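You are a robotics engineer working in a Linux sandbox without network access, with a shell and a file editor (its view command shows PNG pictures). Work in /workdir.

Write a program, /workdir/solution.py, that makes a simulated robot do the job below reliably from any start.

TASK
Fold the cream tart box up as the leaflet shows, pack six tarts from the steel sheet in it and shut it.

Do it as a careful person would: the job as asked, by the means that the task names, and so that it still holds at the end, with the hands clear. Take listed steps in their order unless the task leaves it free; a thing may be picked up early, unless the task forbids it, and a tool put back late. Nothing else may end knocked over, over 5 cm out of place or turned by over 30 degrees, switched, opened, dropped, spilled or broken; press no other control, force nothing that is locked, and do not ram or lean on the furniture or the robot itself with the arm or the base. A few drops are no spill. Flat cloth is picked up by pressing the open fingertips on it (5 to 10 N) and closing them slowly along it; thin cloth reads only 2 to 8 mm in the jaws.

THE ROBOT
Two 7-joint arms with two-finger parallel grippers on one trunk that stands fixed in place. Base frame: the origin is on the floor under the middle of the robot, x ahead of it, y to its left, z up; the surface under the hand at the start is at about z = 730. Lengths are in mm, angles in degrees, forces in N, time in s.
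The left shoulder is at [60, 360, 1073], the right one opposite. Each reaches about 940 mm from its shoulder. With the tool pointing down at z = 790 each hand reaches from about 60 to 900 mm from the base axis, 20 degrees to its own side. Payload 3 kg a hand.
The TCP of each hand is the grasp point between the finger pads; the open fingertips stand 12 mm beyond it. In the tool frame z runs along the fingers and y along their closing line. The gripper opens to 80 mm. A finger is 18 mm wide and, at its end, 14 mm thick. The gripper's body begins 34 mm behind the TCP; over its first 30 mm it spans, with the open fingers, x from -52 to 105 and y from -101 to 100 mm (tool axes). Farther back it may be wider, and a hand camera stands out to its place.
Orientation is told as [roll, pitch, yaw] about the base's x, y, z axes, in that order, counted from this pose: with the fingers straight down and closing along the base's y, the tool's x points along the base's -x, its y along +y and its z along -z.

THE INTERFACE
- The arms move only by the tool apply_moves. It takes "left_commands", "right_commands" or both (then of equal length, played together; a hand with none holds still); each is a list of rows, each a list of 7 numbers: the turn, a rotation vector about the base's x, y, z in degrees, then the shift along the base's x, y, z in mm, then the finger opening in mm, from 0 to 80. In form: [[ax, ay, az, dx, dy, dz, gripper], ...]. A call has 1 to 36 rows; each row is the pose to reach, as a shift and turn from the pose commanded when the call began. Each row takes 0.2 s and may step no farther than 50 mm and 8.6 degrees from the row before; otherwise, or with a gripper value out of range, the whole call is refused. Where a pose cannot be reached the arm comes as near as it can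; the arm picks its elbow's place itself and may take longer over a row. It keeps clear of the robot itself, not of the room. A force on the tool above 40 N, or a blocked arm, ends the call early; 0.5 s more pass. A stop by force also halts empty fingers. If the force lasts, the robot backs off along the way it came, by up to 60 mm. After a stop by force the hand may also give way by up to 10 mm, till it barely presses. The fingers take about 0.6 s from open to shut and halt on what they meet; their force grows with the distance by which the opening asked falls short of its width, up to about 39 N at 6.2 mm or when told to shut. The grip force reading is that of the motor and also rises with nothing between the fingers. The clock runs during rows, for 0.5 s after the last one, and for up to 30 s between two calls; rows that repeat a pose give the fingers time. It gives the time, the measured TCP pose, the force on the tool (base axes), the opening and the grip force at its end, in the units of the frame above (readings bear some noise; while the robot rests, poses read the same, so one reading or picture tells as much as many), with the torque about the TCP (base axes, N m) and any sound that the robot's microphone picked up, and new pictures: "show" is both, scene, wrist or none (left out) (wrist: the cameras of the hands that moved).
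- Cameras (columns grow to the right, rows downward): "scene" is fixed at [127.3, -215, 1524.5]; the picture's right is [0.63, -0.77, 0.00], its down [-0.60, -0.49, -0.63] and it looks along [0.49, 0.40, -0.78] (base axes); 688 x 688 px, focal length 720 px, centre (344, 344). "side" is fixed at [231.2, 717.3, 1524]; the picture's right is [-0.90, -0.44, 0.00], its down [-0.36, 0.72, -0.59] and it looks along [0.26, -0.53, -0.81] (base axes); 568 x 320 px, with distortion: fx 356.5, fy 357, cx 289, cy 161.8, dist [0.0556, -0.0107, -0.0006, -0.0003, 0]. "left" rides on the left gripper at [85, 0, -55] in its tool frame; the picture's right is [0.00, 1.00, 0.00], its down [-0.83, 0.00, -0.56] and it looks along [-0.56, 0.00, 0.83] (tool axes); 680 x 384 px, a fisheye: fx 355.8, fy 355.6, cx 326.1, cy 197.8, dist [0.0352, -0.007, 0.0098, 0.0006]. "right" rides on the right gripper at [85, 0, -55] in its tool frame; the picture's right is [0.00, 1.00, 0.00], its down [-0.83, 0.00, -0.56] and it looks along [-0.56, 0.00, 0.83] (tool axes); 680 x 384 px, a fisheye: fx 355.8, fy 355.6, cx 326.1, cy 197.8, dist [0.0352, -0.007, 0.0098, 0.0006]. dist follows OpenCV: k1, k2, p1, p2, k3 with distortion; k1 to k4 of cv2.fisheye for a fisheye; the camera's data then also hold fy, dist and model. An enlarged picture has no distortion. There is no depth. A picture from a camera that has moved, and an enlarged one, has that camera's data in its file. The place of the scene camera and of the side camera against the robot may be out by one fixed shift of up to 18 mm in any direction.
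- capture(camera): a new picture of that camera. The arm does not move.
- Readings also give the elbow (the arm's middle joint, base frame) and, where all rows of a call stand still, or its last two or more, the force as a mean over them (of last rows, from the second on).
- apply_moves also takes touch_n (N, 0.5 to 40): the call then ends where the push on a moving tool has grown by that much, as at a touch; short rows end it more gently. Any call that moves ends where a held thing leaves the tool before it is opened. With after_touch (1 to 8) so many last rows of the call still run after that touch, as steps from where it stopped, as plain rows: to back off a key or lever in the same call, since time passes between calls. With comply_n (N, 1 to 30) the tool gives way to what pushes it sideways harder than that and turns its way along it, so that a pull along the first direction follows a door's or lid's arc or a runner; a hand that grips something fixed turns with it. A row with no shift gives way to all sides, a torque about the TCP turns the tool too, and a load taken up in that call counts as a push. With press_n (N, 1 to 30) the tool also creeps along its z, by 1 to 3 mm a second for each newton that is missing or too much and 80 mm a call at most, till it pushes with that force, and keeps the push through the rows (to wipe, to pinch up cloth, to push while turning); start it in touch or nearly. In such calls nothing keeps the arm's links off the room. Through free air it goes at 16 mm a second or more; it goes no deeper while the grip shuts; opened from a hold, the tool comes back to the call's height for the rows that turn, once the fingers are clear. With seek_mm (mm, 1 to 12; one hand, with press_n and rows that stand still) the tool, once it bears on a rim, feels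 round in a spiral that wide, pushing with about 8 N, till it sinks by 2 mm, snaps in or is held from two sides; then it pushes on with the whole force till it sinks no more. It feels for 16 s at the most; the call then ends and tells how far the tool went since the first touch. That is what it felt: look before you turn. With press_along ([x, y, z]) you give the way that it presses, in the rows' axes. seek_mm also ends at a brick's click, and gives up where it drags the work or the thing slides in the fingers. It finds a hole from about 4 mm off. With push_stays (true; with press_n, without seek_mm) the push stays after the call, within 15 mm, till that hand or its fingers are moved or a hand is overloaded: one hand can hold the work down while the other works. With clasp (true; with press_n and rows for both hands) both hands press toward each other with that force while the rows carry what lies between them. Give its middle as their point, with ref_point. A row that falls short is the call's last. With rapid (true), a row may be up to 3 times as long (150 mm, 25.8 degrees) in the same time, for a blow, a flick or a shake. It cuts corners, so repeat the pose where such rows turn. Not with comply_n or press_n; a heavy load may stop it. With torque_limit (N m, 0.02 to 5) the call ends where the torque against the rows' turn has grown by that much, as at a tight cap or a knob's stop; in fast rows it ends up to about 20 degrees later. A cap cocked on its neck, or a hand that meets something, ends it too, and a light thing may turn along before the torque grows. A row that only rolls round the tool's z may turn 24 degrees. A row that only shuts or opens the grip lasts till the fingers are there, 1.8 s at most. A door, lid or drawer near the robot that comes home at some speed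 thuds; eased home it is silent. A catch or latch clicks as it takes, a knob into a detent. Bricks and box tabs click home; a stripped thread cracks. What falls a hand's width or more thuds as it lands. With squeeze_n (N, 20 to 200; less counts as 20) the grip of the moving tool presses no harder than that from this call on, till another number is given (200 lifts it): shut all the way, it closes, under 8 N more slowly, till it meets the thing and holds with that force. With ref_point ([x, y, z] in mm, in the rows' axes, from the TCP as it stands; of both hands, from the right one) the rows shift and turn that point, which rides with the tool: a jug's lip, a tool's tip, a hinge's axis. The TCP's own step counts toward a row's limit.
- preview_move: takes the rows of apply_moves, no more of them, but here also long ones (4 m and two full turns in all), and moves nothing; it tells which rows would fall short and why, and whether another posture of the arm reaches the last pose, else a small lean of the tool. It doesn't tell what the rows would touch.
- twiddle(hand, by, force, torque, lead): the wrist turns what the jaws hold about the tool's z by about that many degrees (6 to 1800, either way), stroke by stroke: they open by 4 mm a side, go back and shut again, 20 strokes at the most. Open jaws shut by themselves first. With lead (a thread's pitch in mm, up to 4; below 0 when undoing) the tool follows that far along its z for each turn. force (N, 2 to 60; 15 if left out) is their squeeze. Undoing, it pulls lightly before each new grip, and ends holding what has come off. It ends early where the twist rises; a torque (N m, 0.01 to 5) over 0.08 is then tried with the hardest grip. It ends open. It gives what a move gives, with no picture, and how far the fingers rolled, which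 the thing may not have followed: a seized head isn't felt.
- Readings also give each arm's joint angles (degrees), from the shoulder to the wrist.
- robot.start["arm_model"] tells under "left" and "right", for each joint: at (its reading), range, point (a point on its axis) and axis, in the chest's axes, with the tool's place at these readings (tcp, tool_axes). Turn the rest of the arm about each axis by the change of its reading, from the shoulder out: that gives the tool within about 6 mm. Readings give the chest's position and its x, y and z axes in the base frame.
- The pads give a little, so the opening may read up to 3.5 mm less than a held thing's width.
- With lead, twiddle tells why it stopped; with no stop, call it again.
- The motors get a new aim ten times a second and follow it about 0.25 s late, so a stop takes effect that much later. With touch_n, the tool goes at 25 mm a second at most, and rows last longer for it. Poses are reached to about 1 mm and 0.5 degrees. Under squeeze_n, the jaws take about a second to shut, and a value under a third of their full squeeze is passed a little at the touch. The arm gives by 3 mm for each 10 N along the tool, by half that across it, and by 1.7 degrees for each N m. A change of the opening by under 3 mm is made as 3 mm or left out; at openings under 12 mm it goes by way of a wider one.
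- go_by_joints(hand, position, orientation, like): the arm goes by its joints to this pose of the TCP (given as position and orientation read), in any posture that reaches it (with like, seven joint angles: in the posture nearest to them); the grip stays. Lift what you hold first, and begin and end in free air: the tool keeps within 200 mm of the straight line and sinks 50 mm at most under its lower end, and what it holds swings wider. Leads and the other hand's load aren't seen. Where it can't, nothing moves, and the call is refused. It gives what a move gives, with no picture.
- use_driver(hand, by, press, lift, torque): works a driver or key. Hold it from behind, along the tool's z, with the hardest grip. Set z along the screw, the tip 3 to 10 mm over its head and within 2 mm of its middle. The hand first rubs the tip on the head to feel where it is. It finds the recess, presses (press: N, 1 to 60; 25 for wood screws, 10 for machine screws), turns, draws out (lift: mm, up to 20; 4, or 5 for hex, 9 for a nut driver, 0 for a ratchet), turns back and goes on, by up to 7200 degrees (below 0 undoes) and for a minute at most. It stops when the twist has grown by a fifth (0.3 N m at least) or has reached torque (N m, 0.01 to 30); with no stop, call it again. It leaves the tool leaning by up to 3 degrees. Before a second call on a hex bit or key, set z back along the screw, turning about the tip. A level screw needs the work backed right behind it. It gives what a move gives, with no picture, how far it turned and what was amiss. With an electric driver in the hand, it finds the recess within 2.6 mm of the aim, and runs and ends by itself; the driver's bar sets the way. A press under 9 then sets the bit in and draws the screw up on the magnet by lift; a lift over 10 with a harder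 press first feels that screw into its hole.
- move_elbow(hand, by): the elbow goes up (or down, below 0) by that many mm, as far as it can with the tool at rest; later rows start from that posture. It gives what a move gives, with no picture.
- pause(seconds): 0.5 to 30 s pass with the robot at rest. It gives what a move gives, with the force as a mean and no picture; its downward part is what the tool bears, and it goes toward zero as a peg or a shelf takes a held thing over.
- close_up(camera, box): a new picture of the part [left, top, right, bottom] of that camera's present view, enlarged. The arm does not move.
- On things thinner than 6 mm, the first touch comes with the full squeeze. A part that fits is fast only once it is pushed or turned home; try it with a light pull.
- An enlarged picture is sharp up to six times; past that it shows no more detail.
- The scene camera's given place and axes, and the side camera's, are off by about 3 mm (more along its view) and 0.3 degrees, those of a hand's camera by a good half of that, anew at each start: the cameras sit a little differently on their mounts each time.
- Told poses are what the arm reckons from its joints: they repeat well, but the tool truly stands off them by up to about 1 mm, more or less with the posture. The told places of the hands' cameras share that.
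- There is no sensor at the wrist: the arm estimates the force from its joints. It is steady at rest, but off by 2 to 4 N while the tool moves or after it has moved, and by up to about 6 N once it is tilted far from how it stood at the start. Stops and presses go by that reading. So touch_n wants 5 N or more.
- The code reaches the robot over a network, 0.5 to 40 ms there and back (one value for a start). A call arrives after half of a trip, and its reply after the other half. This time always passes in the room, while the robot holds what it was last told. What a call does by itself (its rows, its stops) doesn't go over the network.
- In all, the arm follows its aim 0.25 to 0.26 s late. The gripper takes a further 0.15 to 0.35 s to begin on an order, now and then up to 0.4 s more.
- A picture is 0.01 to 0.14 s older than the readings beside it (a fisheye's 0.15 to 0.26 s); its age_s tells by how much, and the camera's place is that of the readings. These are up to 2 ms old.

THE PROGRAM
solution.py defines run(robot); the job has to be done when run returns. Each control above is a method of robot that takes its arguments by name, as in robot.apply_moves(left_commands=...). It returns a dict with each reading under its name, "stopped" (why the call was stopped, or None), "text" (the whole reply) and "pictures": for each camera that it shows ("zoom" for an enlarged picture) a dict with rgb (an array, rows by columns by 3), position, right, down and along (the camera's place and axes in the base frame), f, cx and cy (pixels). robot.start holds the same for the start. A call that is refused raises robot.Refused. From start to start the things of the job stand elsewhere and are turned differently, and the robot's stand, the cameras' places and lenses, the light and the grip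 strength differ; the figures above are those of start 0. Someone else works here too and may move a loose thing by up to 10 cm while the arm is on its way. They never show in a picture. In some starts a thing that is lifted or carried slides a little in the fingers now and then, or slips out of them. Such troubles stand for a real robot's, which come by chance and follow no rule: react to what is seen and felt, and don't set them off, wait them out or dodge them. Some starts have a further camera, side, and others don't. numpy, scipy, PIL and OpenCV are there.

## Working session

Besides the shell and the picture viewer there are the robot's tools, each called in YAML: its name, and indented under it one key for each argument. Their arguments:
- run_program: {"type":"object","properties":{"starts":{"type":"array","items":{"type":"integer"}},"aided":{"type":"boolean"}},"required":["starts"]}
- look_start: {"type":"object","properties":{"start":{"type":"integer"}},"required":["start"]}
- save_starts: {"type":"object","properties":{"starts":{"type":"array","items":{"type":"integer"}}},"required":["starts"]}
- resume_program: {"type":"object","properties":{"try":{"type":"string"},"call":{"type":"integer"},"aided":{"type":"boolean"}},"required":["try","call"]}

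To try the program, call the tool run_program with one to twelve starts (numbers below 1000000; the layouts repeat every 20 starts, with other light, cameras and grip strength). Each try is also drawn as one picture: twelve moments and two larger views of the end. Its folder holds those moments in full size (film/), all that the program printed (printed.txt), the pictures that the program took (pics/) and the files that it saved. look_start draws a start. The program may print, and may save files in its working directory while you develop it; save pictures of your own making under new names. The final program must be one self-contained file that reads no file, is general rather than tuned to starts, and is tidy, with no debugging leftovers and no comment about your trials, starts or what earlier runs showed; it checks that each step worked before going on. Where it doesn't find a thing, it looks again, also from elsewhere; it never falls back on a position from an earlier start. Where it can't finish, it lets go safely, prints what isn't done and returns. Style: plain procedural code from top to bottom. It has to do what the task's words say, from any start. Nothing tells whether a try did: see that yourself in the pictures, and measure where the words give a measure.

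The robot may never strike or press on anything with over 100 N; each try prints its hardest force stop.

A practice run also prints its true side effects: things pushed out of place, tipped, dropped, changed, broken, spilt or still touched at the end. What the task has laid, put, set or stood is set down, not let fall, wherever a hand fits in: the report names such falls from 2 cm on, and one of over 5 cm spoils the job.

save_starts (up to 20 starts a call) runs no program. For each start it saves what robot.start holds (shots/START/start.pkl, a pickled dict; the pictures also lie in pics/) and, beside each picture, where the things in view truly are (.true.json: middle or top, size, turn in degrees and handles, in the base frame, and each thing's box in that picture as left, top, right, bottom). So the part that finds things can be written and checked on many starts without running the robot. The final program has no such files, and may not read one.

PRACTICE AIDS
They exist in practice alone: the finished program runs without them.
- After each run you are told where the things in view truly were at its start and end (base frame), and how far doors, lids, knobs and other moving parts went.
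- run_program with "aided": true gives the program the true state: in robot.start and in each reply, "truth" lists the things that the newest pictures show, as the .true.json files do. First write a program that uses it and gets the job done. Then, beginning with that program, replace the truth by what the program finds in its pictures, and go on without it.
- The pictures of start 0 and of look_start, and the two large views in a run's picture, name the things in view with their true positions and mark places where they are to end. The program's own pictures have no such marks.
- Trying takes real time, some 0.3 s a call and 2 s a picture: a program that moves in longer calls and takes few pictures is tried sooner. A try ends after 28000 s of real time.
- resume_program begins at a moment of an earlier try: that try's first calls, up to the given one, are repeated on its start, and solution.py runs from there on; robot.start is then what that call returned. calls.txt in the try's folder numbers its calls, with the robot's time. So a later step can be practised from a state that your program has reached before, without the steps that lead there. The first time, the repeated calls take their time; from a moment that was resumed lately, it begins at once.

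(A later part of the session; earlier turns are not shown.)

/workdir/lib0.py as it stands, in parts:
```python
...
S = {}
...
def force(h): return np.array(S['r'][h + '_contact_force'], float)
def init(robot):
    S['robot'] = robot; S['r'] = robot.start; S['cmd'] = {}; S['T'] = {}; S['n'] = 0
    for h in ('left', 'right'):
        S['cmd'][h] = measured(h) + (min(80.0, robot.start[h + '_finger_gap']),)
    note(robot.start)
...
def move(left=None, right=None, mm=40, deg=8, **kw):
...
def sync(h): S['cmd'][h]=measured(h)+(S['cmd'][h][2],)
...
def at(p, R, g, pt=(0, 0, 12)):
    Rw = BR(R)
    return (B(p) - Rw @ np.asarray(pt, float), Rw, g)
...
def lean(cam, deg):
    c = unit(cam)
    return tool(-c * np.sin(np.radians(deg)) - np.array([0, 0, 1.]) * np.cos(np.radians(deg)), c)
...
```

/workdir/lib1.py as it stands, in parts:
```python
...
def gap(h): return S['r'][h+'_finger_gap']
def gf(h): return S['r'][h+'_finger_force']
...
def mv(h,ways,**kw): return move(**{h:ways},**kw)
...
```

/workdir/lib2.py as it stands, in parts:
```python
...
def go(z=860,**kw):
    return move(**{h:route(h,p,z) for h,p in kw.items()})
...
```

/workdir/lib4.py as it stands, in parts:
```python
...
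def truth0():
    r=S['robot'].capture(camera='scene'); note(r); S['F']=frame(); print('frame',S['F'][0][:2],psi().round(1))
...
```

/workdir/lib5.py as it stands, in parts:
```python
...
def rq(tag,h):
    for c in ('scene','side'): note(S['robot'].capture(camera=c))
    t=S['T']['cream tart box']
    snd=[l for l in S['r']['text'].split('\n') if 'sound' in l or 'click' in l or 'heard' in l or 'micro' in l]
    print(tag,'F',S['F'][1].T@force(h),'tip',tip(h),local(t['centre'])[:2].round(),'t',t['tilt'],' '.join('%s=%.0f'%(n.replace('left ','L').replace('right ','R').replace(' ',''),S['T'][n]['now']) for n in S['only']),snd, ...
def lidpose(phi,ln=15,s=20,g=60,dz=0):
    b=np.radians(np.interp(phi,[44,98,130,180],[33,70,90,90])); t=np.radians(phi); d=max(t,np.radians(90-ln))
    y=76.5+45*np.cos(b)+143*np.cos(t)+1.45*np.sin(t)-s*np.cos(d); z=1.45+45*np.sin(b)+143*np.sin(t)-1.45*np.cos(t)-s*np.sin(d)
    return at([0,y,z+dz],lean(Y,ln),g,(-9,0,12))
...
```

resume_program:
  try: "056_start6"
  call: 389
  aided: true

```text
start 6: the program ran to its end; ended at 648 s after 2 calls; force stops 0; side effects: tart broken; tart is still touched; picture: runs/057_start6/film.png
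truly, at the start (base frame, mm): cream tart box middle [495.0, 252.0, 731.0], turned 2.0 degrees; tart middle [569.0, -103.0, 744.0], turned -48.0 degrees; cream tart box inside top [495.0, 253.0, 733.0], turned 2.0 degrees; tart middle [506.0, -19.0, 744.0], turned 27.0 degrees; tart middle [579.0, -29.0, 744.0], turned -23.0 degrees; tart middle [651.0, -39.0, 744.0], turned -73.0 degrees; tart middle [496.0, -93.0, 744.0], turned 2.0 degrees; tart middle [641.0, -113.0, 744.0], turned -98.0 degrees; steel sheet middle [574.0, -66.0, 734.0], turned 82.0 degrees; cream tart box right back ear middle [605.0, 354.0, 731.0], turned to 0.0 degrees (shut 90.0, open 0.0); cream tart box back wall middle [491.0, 351.0, 731.0], turned to -0.0 degrees (shut 90.0, open 0.0); cream tart box right lid wing middle [592.0, 451.0, 731.0], turned to 0.0 degrees (shut 90.0, open 0.0); basket middle [555.0, -325.0, 748.0], turned -90.0 degrees; cream tart box right side middle [609.0, 256.0, 731.0], turned to 0.0 degrees (shut 90.0, open 0.0); cream tart box lid middle [488.0, 445.0, 731.0], turned to 0.0 degrees (shut 90.0, open 0.0); leaflet middle [848.0, 227.0, 863.0], turned -92.0 degrees
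truly, at the end (base frame, mm): cream tart box middle [478.0, 170.0, 731.0], turned 0.0 degrees; tart middle [427.0, 200.0, 743.0], turned 27.0 degrees; cream tart box inside top [478.0, 172.0, 733.0], turned 0.0 degrees; tart middle [482.0, 200.0, 743.0], turned -23.0 degrees; tart middle [641.0, -113.0, 744.0], turned -98.0 degrees; tart middle [651.0, -39.0, 744.0], turned -73.0 degrees; tart middle [496.0, -93.0, 744.0], turned 2.0 degrees; tart middle [569.0, -103.0, 744.0], turned -48.0 degrees; steel sheet middle [574.0, -66.0, 734.0], turned 82.0 degrees; cream tart box lid flap middle [479.0, 385.0, 870.0], turned to 65.4 degrees (shut 90.0, open 0.0); cream tart box lid middle [479.0, 337.0, 806.0], turned to 4.4 degrees (shut 90.0, open 0.0); cream tart box front wall middle [477.0, 93.0, 754.0], turned to 89.5 degrees (shut 90.0, open 0.0); cream tart box wall top middle [477.0, 97.0, 777.0], turned to 77.9 degrees (shut 90.0, open 0.0); cream tart box inner wall middle [477.0, 100.0, 756.0], turned to 101.0 degrees (shut 90.0, open 0.0); cream tart box right side middle [570.0, 170.0, 754.0], turned to 88.6 degrees (shut 90.0, open 0.0); cream tart box right lid wing middle [565.0, 327.0, 820.0], turned to 91.4 degrees (shut 90.0, open 0.0)
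truly, parts that move: cream tart box right back ear turns from 90 (shut) to 0 (open) degrees: 0 at the start, 0 to 83.7 on the way, 83.6 at the end; cream tart box back wall turns from 90 (shut) to 0 (open) degrees: -0 at the start, -0 to 37.4 on the way, 36.8 at the end; cream tart box right lid wing turns from 90 (shut) to 0 (open) degrees: 0 at the start, 0 to 91.4 on the way, 91.4 at the end; cream tart box right side turns from 90 (shut) to 0 (open) degrees: 0 at the start, 0 to 88.6 on the way, 88.6 at the end; cream tart box lid turns from 90 (shut) to 0 (open) degrees: 0 at the start, 0 to 17.1 on the way, 4.4 at the end; cream tart box lid flap turns from 90 (shut) to 0 (open) degrees: 65.1 at the start, 65.1 to 93 on the way, 65.4 at the end; cream tart box left lid wing turns from 90 (shut) to 0 (open) degrees: 89.1 at the start, 89 to 89.1 on the way, 89 at the end; cream tart box left back ear turns from 90 (shut) to 0 (open) degrees: 82.4 at the start, 82.4 to 88.8 on the way, 83.6 at the end
frame [478. 170.] 0.0
time: 645.2
left_position: [481.4, 499.6, 942.2]
left_orientation: [-0.2, -0.1, -90.2]
left_contact_force: [-0.8, 1.0, -0.3]
left_mean force: [-0.74, 0.96, -0.23]
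left_ft_torque: [-0.15, -0.07, 0.08]
left_finger_gap: 59.8
left_finger_force: 0.0
left_joint angles: [-69.6, -9.1, 52.1, 146.5, 11.4, 40.0, -116.9]
left_elbow: [120.9, 337.1, 1393.0]
right_position: [651.0, -38.9, 749.8]
right_orientation: [0.0, -0.1, 134.7]
right_contact_force: [1.6, -0.6, -0.9]
right_mean force: [1.33, -0.56, -0.97]
right_ft_torque: [0.11, 0.12, -0.07]
right_finger_gap: 47.9
right_finger_force: 0.0
right_joint angles: [25.1, 48.9, 3.7, 95.1, -4.5, 36.2, -103.5]
right_elbow: [323.1, -231.1, 1218.9]
right joints allow a turn about the tool's z of: [250.0, -130.0]
chest position: [0.2, -0.1, 1073.1]
chest axes: [[1.0, 0.0, 0.0], [0.0, 1.0, 0.0], [0.0, 0.0, 1.0]]
stops so far: 4, the hardest at 40 N
[651.  -38.9 749.8] 47.9
32.9 16.0 stopped in row 5 (right hand): the held thing left the tool; the commanded pose is now the measured one
time: 647.5
left_position: [481.4, 499.6, 942.1]
left_orientation: [-0.2, -0.1, -90.2]
left_contact_force: [-0.7, 0.9, -0.3]
left_mean force: [-0.72, 0.94, -0.24]
left_ft_torque: [-0.15, -0.04, 0.09]
left_finger_gap: 59.8
left_finger_force: 0.1
left_joint angles: [-69.6, -9.1, 52.1, 146.5, 11.4, 40.0, -116.9]
left_elbow: [120.9, 337.1, 1393.0]
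right_position: [651.0, -38.9, 749.9]
right_orientation: [0.0, -0.1, 134.7]
right_contact_force: [1.7, -0.7, -0.8]
right_mean force: [1.56, -0.67, -0.57]
right_ft_torque: [0.15, 0.15, -0.04]
right_finger_gap: 32.9
right_finger_force: 16.0
right_joint angles: [25.1, 48.9, 3.7, 95.1, -4.5, 36.2, -103.5]
right_elbow: [322.2, -231.0, 1219.1]
right joints allow a turn about the tool's z of: [250.0, -130.0]
chest position: [0.2, -0.1, 1073.1]
chest axes: [[1.0, 0.0, 0.0], [0.0, 1.0, 0.0], [0.0, 0.0, 1.0]]
stops so far: 4, the hardest at 40 N
stopped in row 5 (right hand): the held thing left the tool; the commanded pose is now the measured one
```

```bash
cd /workdir; cat > e25.py <<'E'
def run(robot):
    init(robot); truth0(); h='right'
    p,R,g=S['cmd'][h]
    for g in (44.5,41.3,38.1,38.1,35,35,35,48):
        r=mv(h,[(p,R,g)],show='wrist'); print(g,gap(h),gf(h),r['time'],force(h),r['stopped'])
    robot.close_up(camera='right',box=[230,200,430,384])
E
./mk.sh lib0.py lib1.py lib2.py lib3.py lib4.py lib5.py e25.py
```

```text
(no output)
```

resume_program:
  try: "056_start6"
  call: 389
  aided: false

```text
start 6: the program crashed; ended at 645 s after 1 calls; force stops 0; side effects: none; picture: runs/058_start6/film.png
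truly, at the start (base frame, mm): cream tart box middle [495.0, 252.0, 731.0], turned 2.0 degrees; tart middle [569.0, -103.0, 744.0], turned -48.0 degrees; cream tart box inside top [495.0, 253.0, 733.0], turned 2.0 degrees; tart middle [506.0, -19.0, 744.0], turned 27.0 degrees; tart middle [579.0, -29.0, 744.0], turned -23.0 degrees; tart middle [651.0, -39.0, 744.0], turned -73.0 degrees; tart middle [496.0, -93.0, 744.0], turned 2.0 degrees; tart middle [641.0, -113.0, 744.0], turned -98.0 degrees; steel sheet middle [574.0, -66.0, 734.0], turned 82.0 degrees; cream tart box right back ear middle [605.0, 354.0, 731.0], turned to 0.0 degrees (shut 90.0, open 0.0); cream tart box back wall middle [491.0, 351.0, 731.0], turned to -0.0 degrees (shut 90.0, open 0.0); cream tart box right lid wing middle [592.0, 451.0, 731.0], turned to 0.0 degrees (shut 90.0, open 0.0); basket middle [555.0, -325.0, 748.0], turned -90.0 degrees; cream tart box right side middle [609.0, 256.0, 731.0], turned to 0.0 degrees (shut 90.0, open 0.0); cream tart box lid middle [488.0, 445.0, 731.0], turned to 0.0 degrees (shut 90.0, open 0.0); leaflet middle [848.0, 227.0, 863.0], turned -92.0 degrees
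truly, at the end (base frame, mm): cream tart box middle [478.0, 170.0, 731.0], turned 0.0 degrees; tart middle [427.0, 200.0, 743.0], turned 27.0 degrees; cream tart box inside top [478.0, 172.0, 733.0], turned 0.0 degrees; tart middle [482.0, 200.0, 743.0], turned -23.0 degrees; tart middle [641.0, -113.0, 744.0], turned -98.0 degrees; tart middle [651.0, -39.0, 744.0], turned -73.0 degrees; tart middle [496.0, -93.0, 744.0], turned 2.0 degrees; tart middle [569.0, -103.0, 744.0], turned -48.0 degrees; steel sheet middle [574.0, -66.0, 734.0], turned 82.0 degrees; cream tart box lid flap middle [479.0, 385.0, 870.0], turned to 65.4 degrees (shut 90.0, open 0.0); cream tart box lid middle [479.0, 337.0, 806.0], turned to 4.4 degrees (shut 90.0, open 0.0); cream tart box front wall middle [477.0, 93.0, 754.0], turned to 89.5 degrees (shut 90.0, open 0.0); cream tart box wall top middle [477.0, 97.0, 777.0], turned to 77.9 degrees (shut 90.0, open 0.0); cream tart box inner wall middle [477.0, 100.0, 756.0], turned to 101.0 degrees (shut 90.0, open 0.0); cream tart box right side middle [570.0, 170.0, 754.0], turned to 88.6 degrees (shut 90.0, open 0.0); cream tart box right lid wing middle [565.0, 327.0, 820.0], turned to 91.4 degrees (shut 90.0, open 0.0)
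truly, parts that move: cream tart box right back ear turns from 90 (shut) to 0 (open) degrees: 0 at the start, 0 to 0 on the way, 0 at the end; cream tart box back wall turns from 90 (shut) to 0 (open) degrees: -0 at the start, -0 to -0 on the way, -0 at the end; cream tart box right lid wing turns from 90 (shut) to 0 (open) degrees: 0 at the start, 0 to 91.4 on the way, 91.4 at the end; cream tart box right side turns from 90 (shut) to 0 (open) degrees: 0 at the start, 0 to 88.6 on the way, 88.6 at the end; cream tart box lid turns from 90 (shut) to 0 (open) degrees: 0 at the start, 0 to 4.4 on the way, 4.4 at the end; cream tart box lid flap turns from 90 (shut) to 0 (open) degrees: 65.4 at the start, 65.4 to 65.4 on the way, 65.4 at the end; cream tart box front wall turns from 90 (shut) to 0 (open) degrees: 89.5 at the start, 89.5 to 89.5 on the way, 89.5 at the end; cream tart box wall top turns from 90 (shut) to 0 (open) degrees: 77.9 at the start, 77.9 to 77.9 on the way, 77.9 at the end
Traceback (most recent call last):
  File "solution.py", line 488, in run
    init(robot); truth0(); h='right'
                 ~~~~~~^^
  File "solution.py", line 327, in truth0
    r=S['robot'].capture(camera='scene'); note(r); S['F']=frame(); print('frame',S['F'][0][:2],psi().round(1))
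                                                          ~~~~~^^
  File "solution.py", line 86, in frame
    t = S['T']['cream tart box']
        ~~~~~~^^^^^^^^^^^^^^^^^^
KeyError: 'cream tart box'
```

resume_program:
  try: "056_start6"
  call: 389
  aided: true

```text
start 6: the program ran to its end; ended at 653 s after 10 calls; force stops 0; side effects: none; picture: runs/059_start6/film.png
truly, at the start (base frame, mm): cream tart box middle [495.0, 252.0, 731.0], turned 2.0 degrees; tart middle [569.0, -103.0, 744.0], turned -48.0 degrees; cream tart box inside top [495.0, 253.0, 733.0], turned 2.0 degrees; tart middle [506.0, -19.0, 744.0], turned 27.0 degrees; tart middle [579.0, -29.0, 744.0], turned -23.0 degrees; tart middle [651.0, -39.0, 744.0], turned -73.0 degrees; tart middle [496.0, -93.0, 744.0], turned 2.0 degrees; tart middle [641.0, -113.0, 744.0], turned -98.0 degrees; steel sheet middle [574.0, -66.0, 734.0], turned 82.0 degrees; cream tart box right back ear middle [605.0, 354.0, 731.0], turned to 0.0 degrees (shut 90.0, open 0.0); cream tart box back wall middle [491.0, 351.0, 731.0], turned to -0.0 degrees (shut 90.0, open 0.0); cream tart box right lid wing middle [592.0, 451.0, 731.0], turned to 0.0 degrees (shut 90.0, open 0.0); basket middle [555.0, -325.0, 748.0], turned -90.0 degrees; cream tart box right side middle [609.0, 256.0, 731.0], turned to 0.0 degrees (shut 90.0, open 0.0); cream tart box lid middle [488.0, 445.0, 731.0], turned to 0.0 degrees (shut 90.0, open 0.0); leaflet middle [848.0, 227.0, 863.0], turned -92.0 degrees
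truly, at the end (base frame, mm): cream tart box middle [478.0, 170.0, 731.0], turned 0.0 degrees; tart middle [427.0, 200.0, 743.0], turned 27.0 degrees; cream tart box inside top [478.0, 172.0, 733.0], turned 0.0 degrees; tart middle [482.0, 200.0, 743.0], turned -23.0 degrees; tart middle [641.0, -113.0, 744.0], turned -98.0 degrees; tart middle [651.0, -39.0, 744.0], turned -73.0 degrees; tart middle [496.0, -93.0, 744.0], turned 2.0 degrees; tart middle [569.0, -103.0, 744.0], turned -48.0 degrees; steel sheet middle [574.0, -66.0, 734.0], turned 82.0 degrees; cream tart box lid flap middle [479.0, 385.0, 870.0], turned to 65.4 degrees (shut 90.0, open 0.0); cream tart box lid middle [479.0, 337.0, 806.0], turned to 4.4 degrees (shut 90.0, open 0.0); cream tart box front wall middle [477.0, 93.0, 754.0], turned to 89.5 degrees (shut 90.0, open 0.0); cream tart box wall top middle [477.0, 97.0, 777.0], turned to 77.9 degrees (shut 90.0, open 0.0); cream tart box inner wall middle [477.0, 100.0, 756.0], turned to 101.0 degrees (shut 90.0, open 0.0); cream tart box right side middle [570.0, 170.0, 754.0], turned to 88.6 degrees (shut 90.0, open 0.0); cream tart box right lid wing middle [565.0, 327.0, 820.0], turned to 91.4 degrees (shut 90.0, open 0.0)
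truly, parts that move: cream tart box right back ear turns from 90 (shut) to 0 (open) degrees: 0 at the start, 0 to 0 on the way, 0 at the end; cream tart box back wall turns from 90 (shut) to 0 (open) degrees: -0 at the start, -0 to -0 on the way, -0 at the end; cream tart box right lid wing turns from 90 (shut) to 0 (open) degrees: 0 at the start, 0 to 91.4 on the way, 91.4 at the end; cream tart box right side turns from 90 (shut) to 0 (open) degrees: 0 at the start, 0 to 88.6 on the way, 88.6 at the end; cream tart box lid turns from 90 (shut) to 0 (open) degrees: 0 at the start, 0 to 4.4 on the way, 4.4 at the end; cream tart box lid flap turns from 90 (shut) to 0 (open) degrees: 65.4 at the start, 65.4 to 65.4 on the way, 65.4 at the end; cream tart box front wall turns from 90 (shut) to 0 (open) degrees: 89.5 at the start, 89.5 to 89.5 on the way, 89.5 at the end; cream tart box wall top turns from 90 (shut) to 0 (open) degrees: 77.9 at the start, 77.9 to 77.9 on the way, 77.9 at the end
frame [478. 170.] 0.0
44.5 44.1 0.0 646.5 [ 1.7 -0.7 -0.8] None
41.3 41.3 0.0 647.8 [ 1.9 -0.5 -0.7] None
38.1 38.1 2.1 648.9 [ 1.2 -0.5 -0.3] None
38.1 38.1 2.0 649.4 [ 1.2 -0.6 -1. ] stopped in row 1 (right hand): the held thing left the tool; the commanded pose is now the measured one
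35 35.7 3.3 650.5 [ 1.2 -0.5 -1. ] None
35 35.7 3.0 651.3 [ 1.3 -0.6 -1. ] None
35 35.7 3.4 652.0 [ 1.4 -0.7 -0.9] None
48 47.9 0.1 653.2 [ 1.3 -0.7 -1.1] None
```

```bash
cd /workdir; cat >> lib5.py <<'E'
def onlid(beta,lever,ln=15,dz=0):
    b=np.radians(beta); y=76.5-lever*np.cos(b)+1.45*np.sin(b); z=46.45+lever*np.sin(b)+1.45*np.cos(b)
    return at([0,y,z+dz],lean(Y,ln),60,(-9,0,12))
def ontuck(beta,th,rho,dy=0):
    b,t=np.radians([beta,th]); a=143+rho*np.cos(t)+1.45*np.sin(t); d=rho*np.sin(t)-1.45*np.cos(t)
    return at([0,76.5-a*np.cos(b)-d*np.sin(b)+dy,46.45+a*np.sin(b)-d*np.cos(b)],lean(-Y,20),60,(-9,0,12))
def shut():
    W,P='left','right'
    hold=lambda z:at([0,-78,z],lean(-Y,35),60)
    go(**{P:hold(58)},z=800); sync(P); mv(P,[hold(44)],mm=1.5); rq('hold',P)
    p=lidpose(28,s=14); go(**{W:p},z=900)
    mv(W,[lidpose(t,s=np.interp(t,[70,100],[14,20])) for t in np.arange(32,101,4)]); rq('100',W)
    mv(W,[lidpose(t) for t in np.arange(105,136,5)]); S['robot'].pause(seconds=5); rq('135',W)
    mv(P,[at([0,-90,52],lean(-Y,35),60),at([0,-125,80],lean(-Y,20),60)],mm=8); rq('away',W)
    mv(W,[onlid(b,np.interp(b,[21,45],[52,123]),np.interp(b,[21,45],[12,15])) for b in np.arange(43,20.9,-2)]); rq('21',W)
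    mv(P,[ontuck(21,60,25,-12),ontuck(21,60,25)],mm=8); rq('near',P)
    mv(P,[ontuck(21,t,25) for t in np.arange(64,103,4.2)]); rq('in',P); rq('  ',W)
    bs=np.arange(20,11.9,-1)
    move(**{W:[onlid(b,52,b-6,-1.5) for b in bs],P:[ontuck(b,102,np.interp(b,[12,21],[20,25])) for b in bs]}); rq('12',P); rq('  ',W)
    mv(W,[onlid(b,52,min(5,b),-2.5) for b in (11,10,9)]); rq('9',P)
    mv(P,[ontuck(12,102,20,-20),at([0,-200,110],lean(-Y,0),60)],mm=12); rq('away',W)
    mv(W,[onlid(b,52,min(3,b),-3) for b in (8,6,4,2,0)]); rq('0',W)
    S['robot'].pause(seconds=10)
    mv(W,[onlid(0,52,0,10)],mm=2); rq('up10',W)
    mv(W,[onlid(0,125,0,20),onlid(0,125,0,8)],mm=15);mv(W,[onlid(0,125,0,-3)],mm=2); rq('press',W); S['robot'].pause(seconds=5)
    mv(W,[onlid(0,125,0,10),onlid(0,125,0,140)],mm=10); rq('up',W)
    S['robot'].pause(seconds=20); rq('later',W)
E
cat > e23.py <<'E'
def run(robot):
    init(robot); truth0(); S['only']=['lid flap','lid','back wall']
    shut()
E
./mk.sh lib0.py lib1.py lib2.py lib3.py lib4.py lib5.py e23.py
```

```text
(no output)
```

resume_program:
  try: "056_start6"
  call: 437
  aided: true

```text
start 6: the program crashed; ended at 728 s after 5 calls; force stops 0; side effects: tart broken; tart box front is still touched; tart box roll is still touched; picture: runs/060_start6/film.png
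truly, at the start (base frame, mm): cream tart box middle [495.0, 252.0, 731.0], turned 2.0 degrees; tart middle [569.0, -103.0, 744.0], turned -48.0 degrees; cream tart box inside top [495.0, 253.0, 733.0], turned 2.0 degrees; tart middle [506.0, -19.0, 744.0], turned 27.0 degrees; tart middle [579.0, -29.0, 744.0], turned -23.0 degrees; tart middle [651.0, -39.0, 744.0], turned -73.0 degrees; tart middle [496.0, -93.0, 744.0], turned 2.0 degrees; tart middle [641.0, -113.0, 744.0], turned -98.0 degrees; steel sheet middle [574.0, -66.0, 734.0], turned 82.0 degrees; cream tart box right back ear middle [605.0, 354.0, 731.0], turned to 0.0 degrees (shut 90.0, open 0.0); cream tart box back wall middle [491.0, 351.0, 731.0], turned to -0.0 degrees (shut 90.0, open 0.0); cream tart box right lid wing middle [592.0, 451.0, 731.0], turned to 0.0 degrees (shut 90.0, open 0.0); basket middle [555.0, -325.0, 748.0], turned -90.0 degrees; cream tart box right side middle [609.0, 256.0, 731.0], turned to 0.0 degrees (shut 90.0, open 0.0); cream tart box lid middle [488.0, 445.0, 731.0], turned to 0.0 degrees (shut 90.0, open 0.0); leaflet middle [848.0, 227.0, 863.0], turned -92.0 degrees
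truly, at the end (base frame, mm): cream tart box middle [484.0, 169.0, 731.0], turned 0.0 degrees; tart middle [431.0, 199.0, 743.0], turned 27.0 degrees; cream tart box inside top [484.0, 171.0, 733.0], turned 0.0 degrees; tart middle [486.0, 199.0, 743.0], turned -23.0 degrees; tart middle [432.0, 142.0, 743.0], turned 2.0 degrees; tart middle [485.0, 144.0, 743.0], turned -47.0 degrees; tart middle [536.0, 144.0, 743.0], turned -98.0 degrees; tart middle [651.0, -39.0, 744.0], turned -72.0 degrees; cream tart box wall top middle [484.0, 96.0, 777.0], turned to 78.0 degrees (shut 90.0, open 0.0); cream tart box front wall middle [484.0, 92.0, 754.0], turned to 89.5 degrees (shut 90.0, open 0.0); cream tart box inner wall middle [484.0, 99.0, 756.0], turned to 100.9 degrees (shut 90.0, open 0.0); cream tart box left front ear middle [420.0, 96.0, 755.0], turned to 89.6 degrees (shut 90.0, open 0.0); cream tart box right side middle [576.0, 169.0, 754.0], turned to 88.6 degrees (shut 90.0, open 0.0); cream tart box left side middle [392.0, 169.0, 754.0], turned to 88.6 degrees (shut 90.0, open 0.0); cream tart box lid flap middle [484.0, 389.0, 866.0], turned to 65.3 degrees (shut 90.0, open 0.0); cream tart box right back ear middle [551.0, 245.0, 755.0], turned to 83.3 degrees (shut 90.0, open 0.0)
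truly, parts that move: cream tart box right back ear turns from 90 (shut) to 0 (open) degrees: 0 at the start, 0 to 83.6 on the way, 83.3 at the end; cream tart box back wall turns from 90 (shut) to 0 (open) degrees: -0 at the start, -0 to 36.8 on the way, 35.4 at the end; cream tart box right lid wing turns from 90 (shut) to 0 (open) degrees: 0 at the start, 0 to 91.4 on the way, 91.3 at the end; cream tart box right side turns from 90 (shut) to 0 (open) degrees: 0 at the start, 0 to 88.6 on the way, 88.6 at the end; cream tart box lid turns from 90 (shut) to 0 (open) degrees: 0 at the start, 0 to 4.4 on the way, 3.9 at the end; cream tart box lid flap turns from 90 (shut) to 0 (open) degrees: 65.4 at the start, 65.3 to 65.4 on the way, 65.3 at the end; cream tart box front wall turns from 90 (shut) to 0 (open) degrees: 89.5 at the start, 89.5 to 89.5 on the way, 89.5 at the end; cream tart box wall top turns from 90 (shut) to 0 (open) degrees: 77.9 at the start, 77.9 to 78 on the way, 78 at the end
frame [484. 169.] 0.0
Traceback (most recent call last):
  File "solution.py", line 516, in run
    shut()
    ~~~~^^
  File "solution.py", line 496, in shut
    go(**{P:hold(58)},z=800); sync(P); mv(P,[hold(44)],mm=1.5); rq('hold',P)
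                                                                ~~^^^^^^^^^^
  File "solution.py", line 456, in rq
    print(tag,'F',S['F'][1].T@force(h),'tip',tip(h),local(t['centre'])[:2].round(),'t',t['tilt'],' '.join('%s=%.0f'%(n.replace('left ','L').replace('right ','R').replace(' ',''),S['T'][n]['now']) for n in S['only']),snd,(S['r']['stopped'] or '')[:40])
                                                                                                 ~~~~~~~~^^^^^^^^^^^^^^^^^^^^^^^^^^^^^^^^^^^^^^^^^^^^^^^^^^^^^^^^^^^^^^^^^^^^^^^^^^^^^^^^^^^^^^^^^^^^^^^^^^^^^^^^^^^^^^
  File "solution.py", line 456, in <genexpr>
    print(tag,'F',S['F'][1].T@force(h),'tip',tip(h),local(t['centre'])[:2].round(),'t',t['tilt'],' '.join('%s=%.0f'%(n.replace('left ','L').replace('right ','R').replace(' ',''),S['T'][n]['now']) for n in S['only']),snd,(S['r']['stopped'] or '')[:40])
                                                                                                                                                                                  ~~~~~~^^^
KeyError: 'lid'
```

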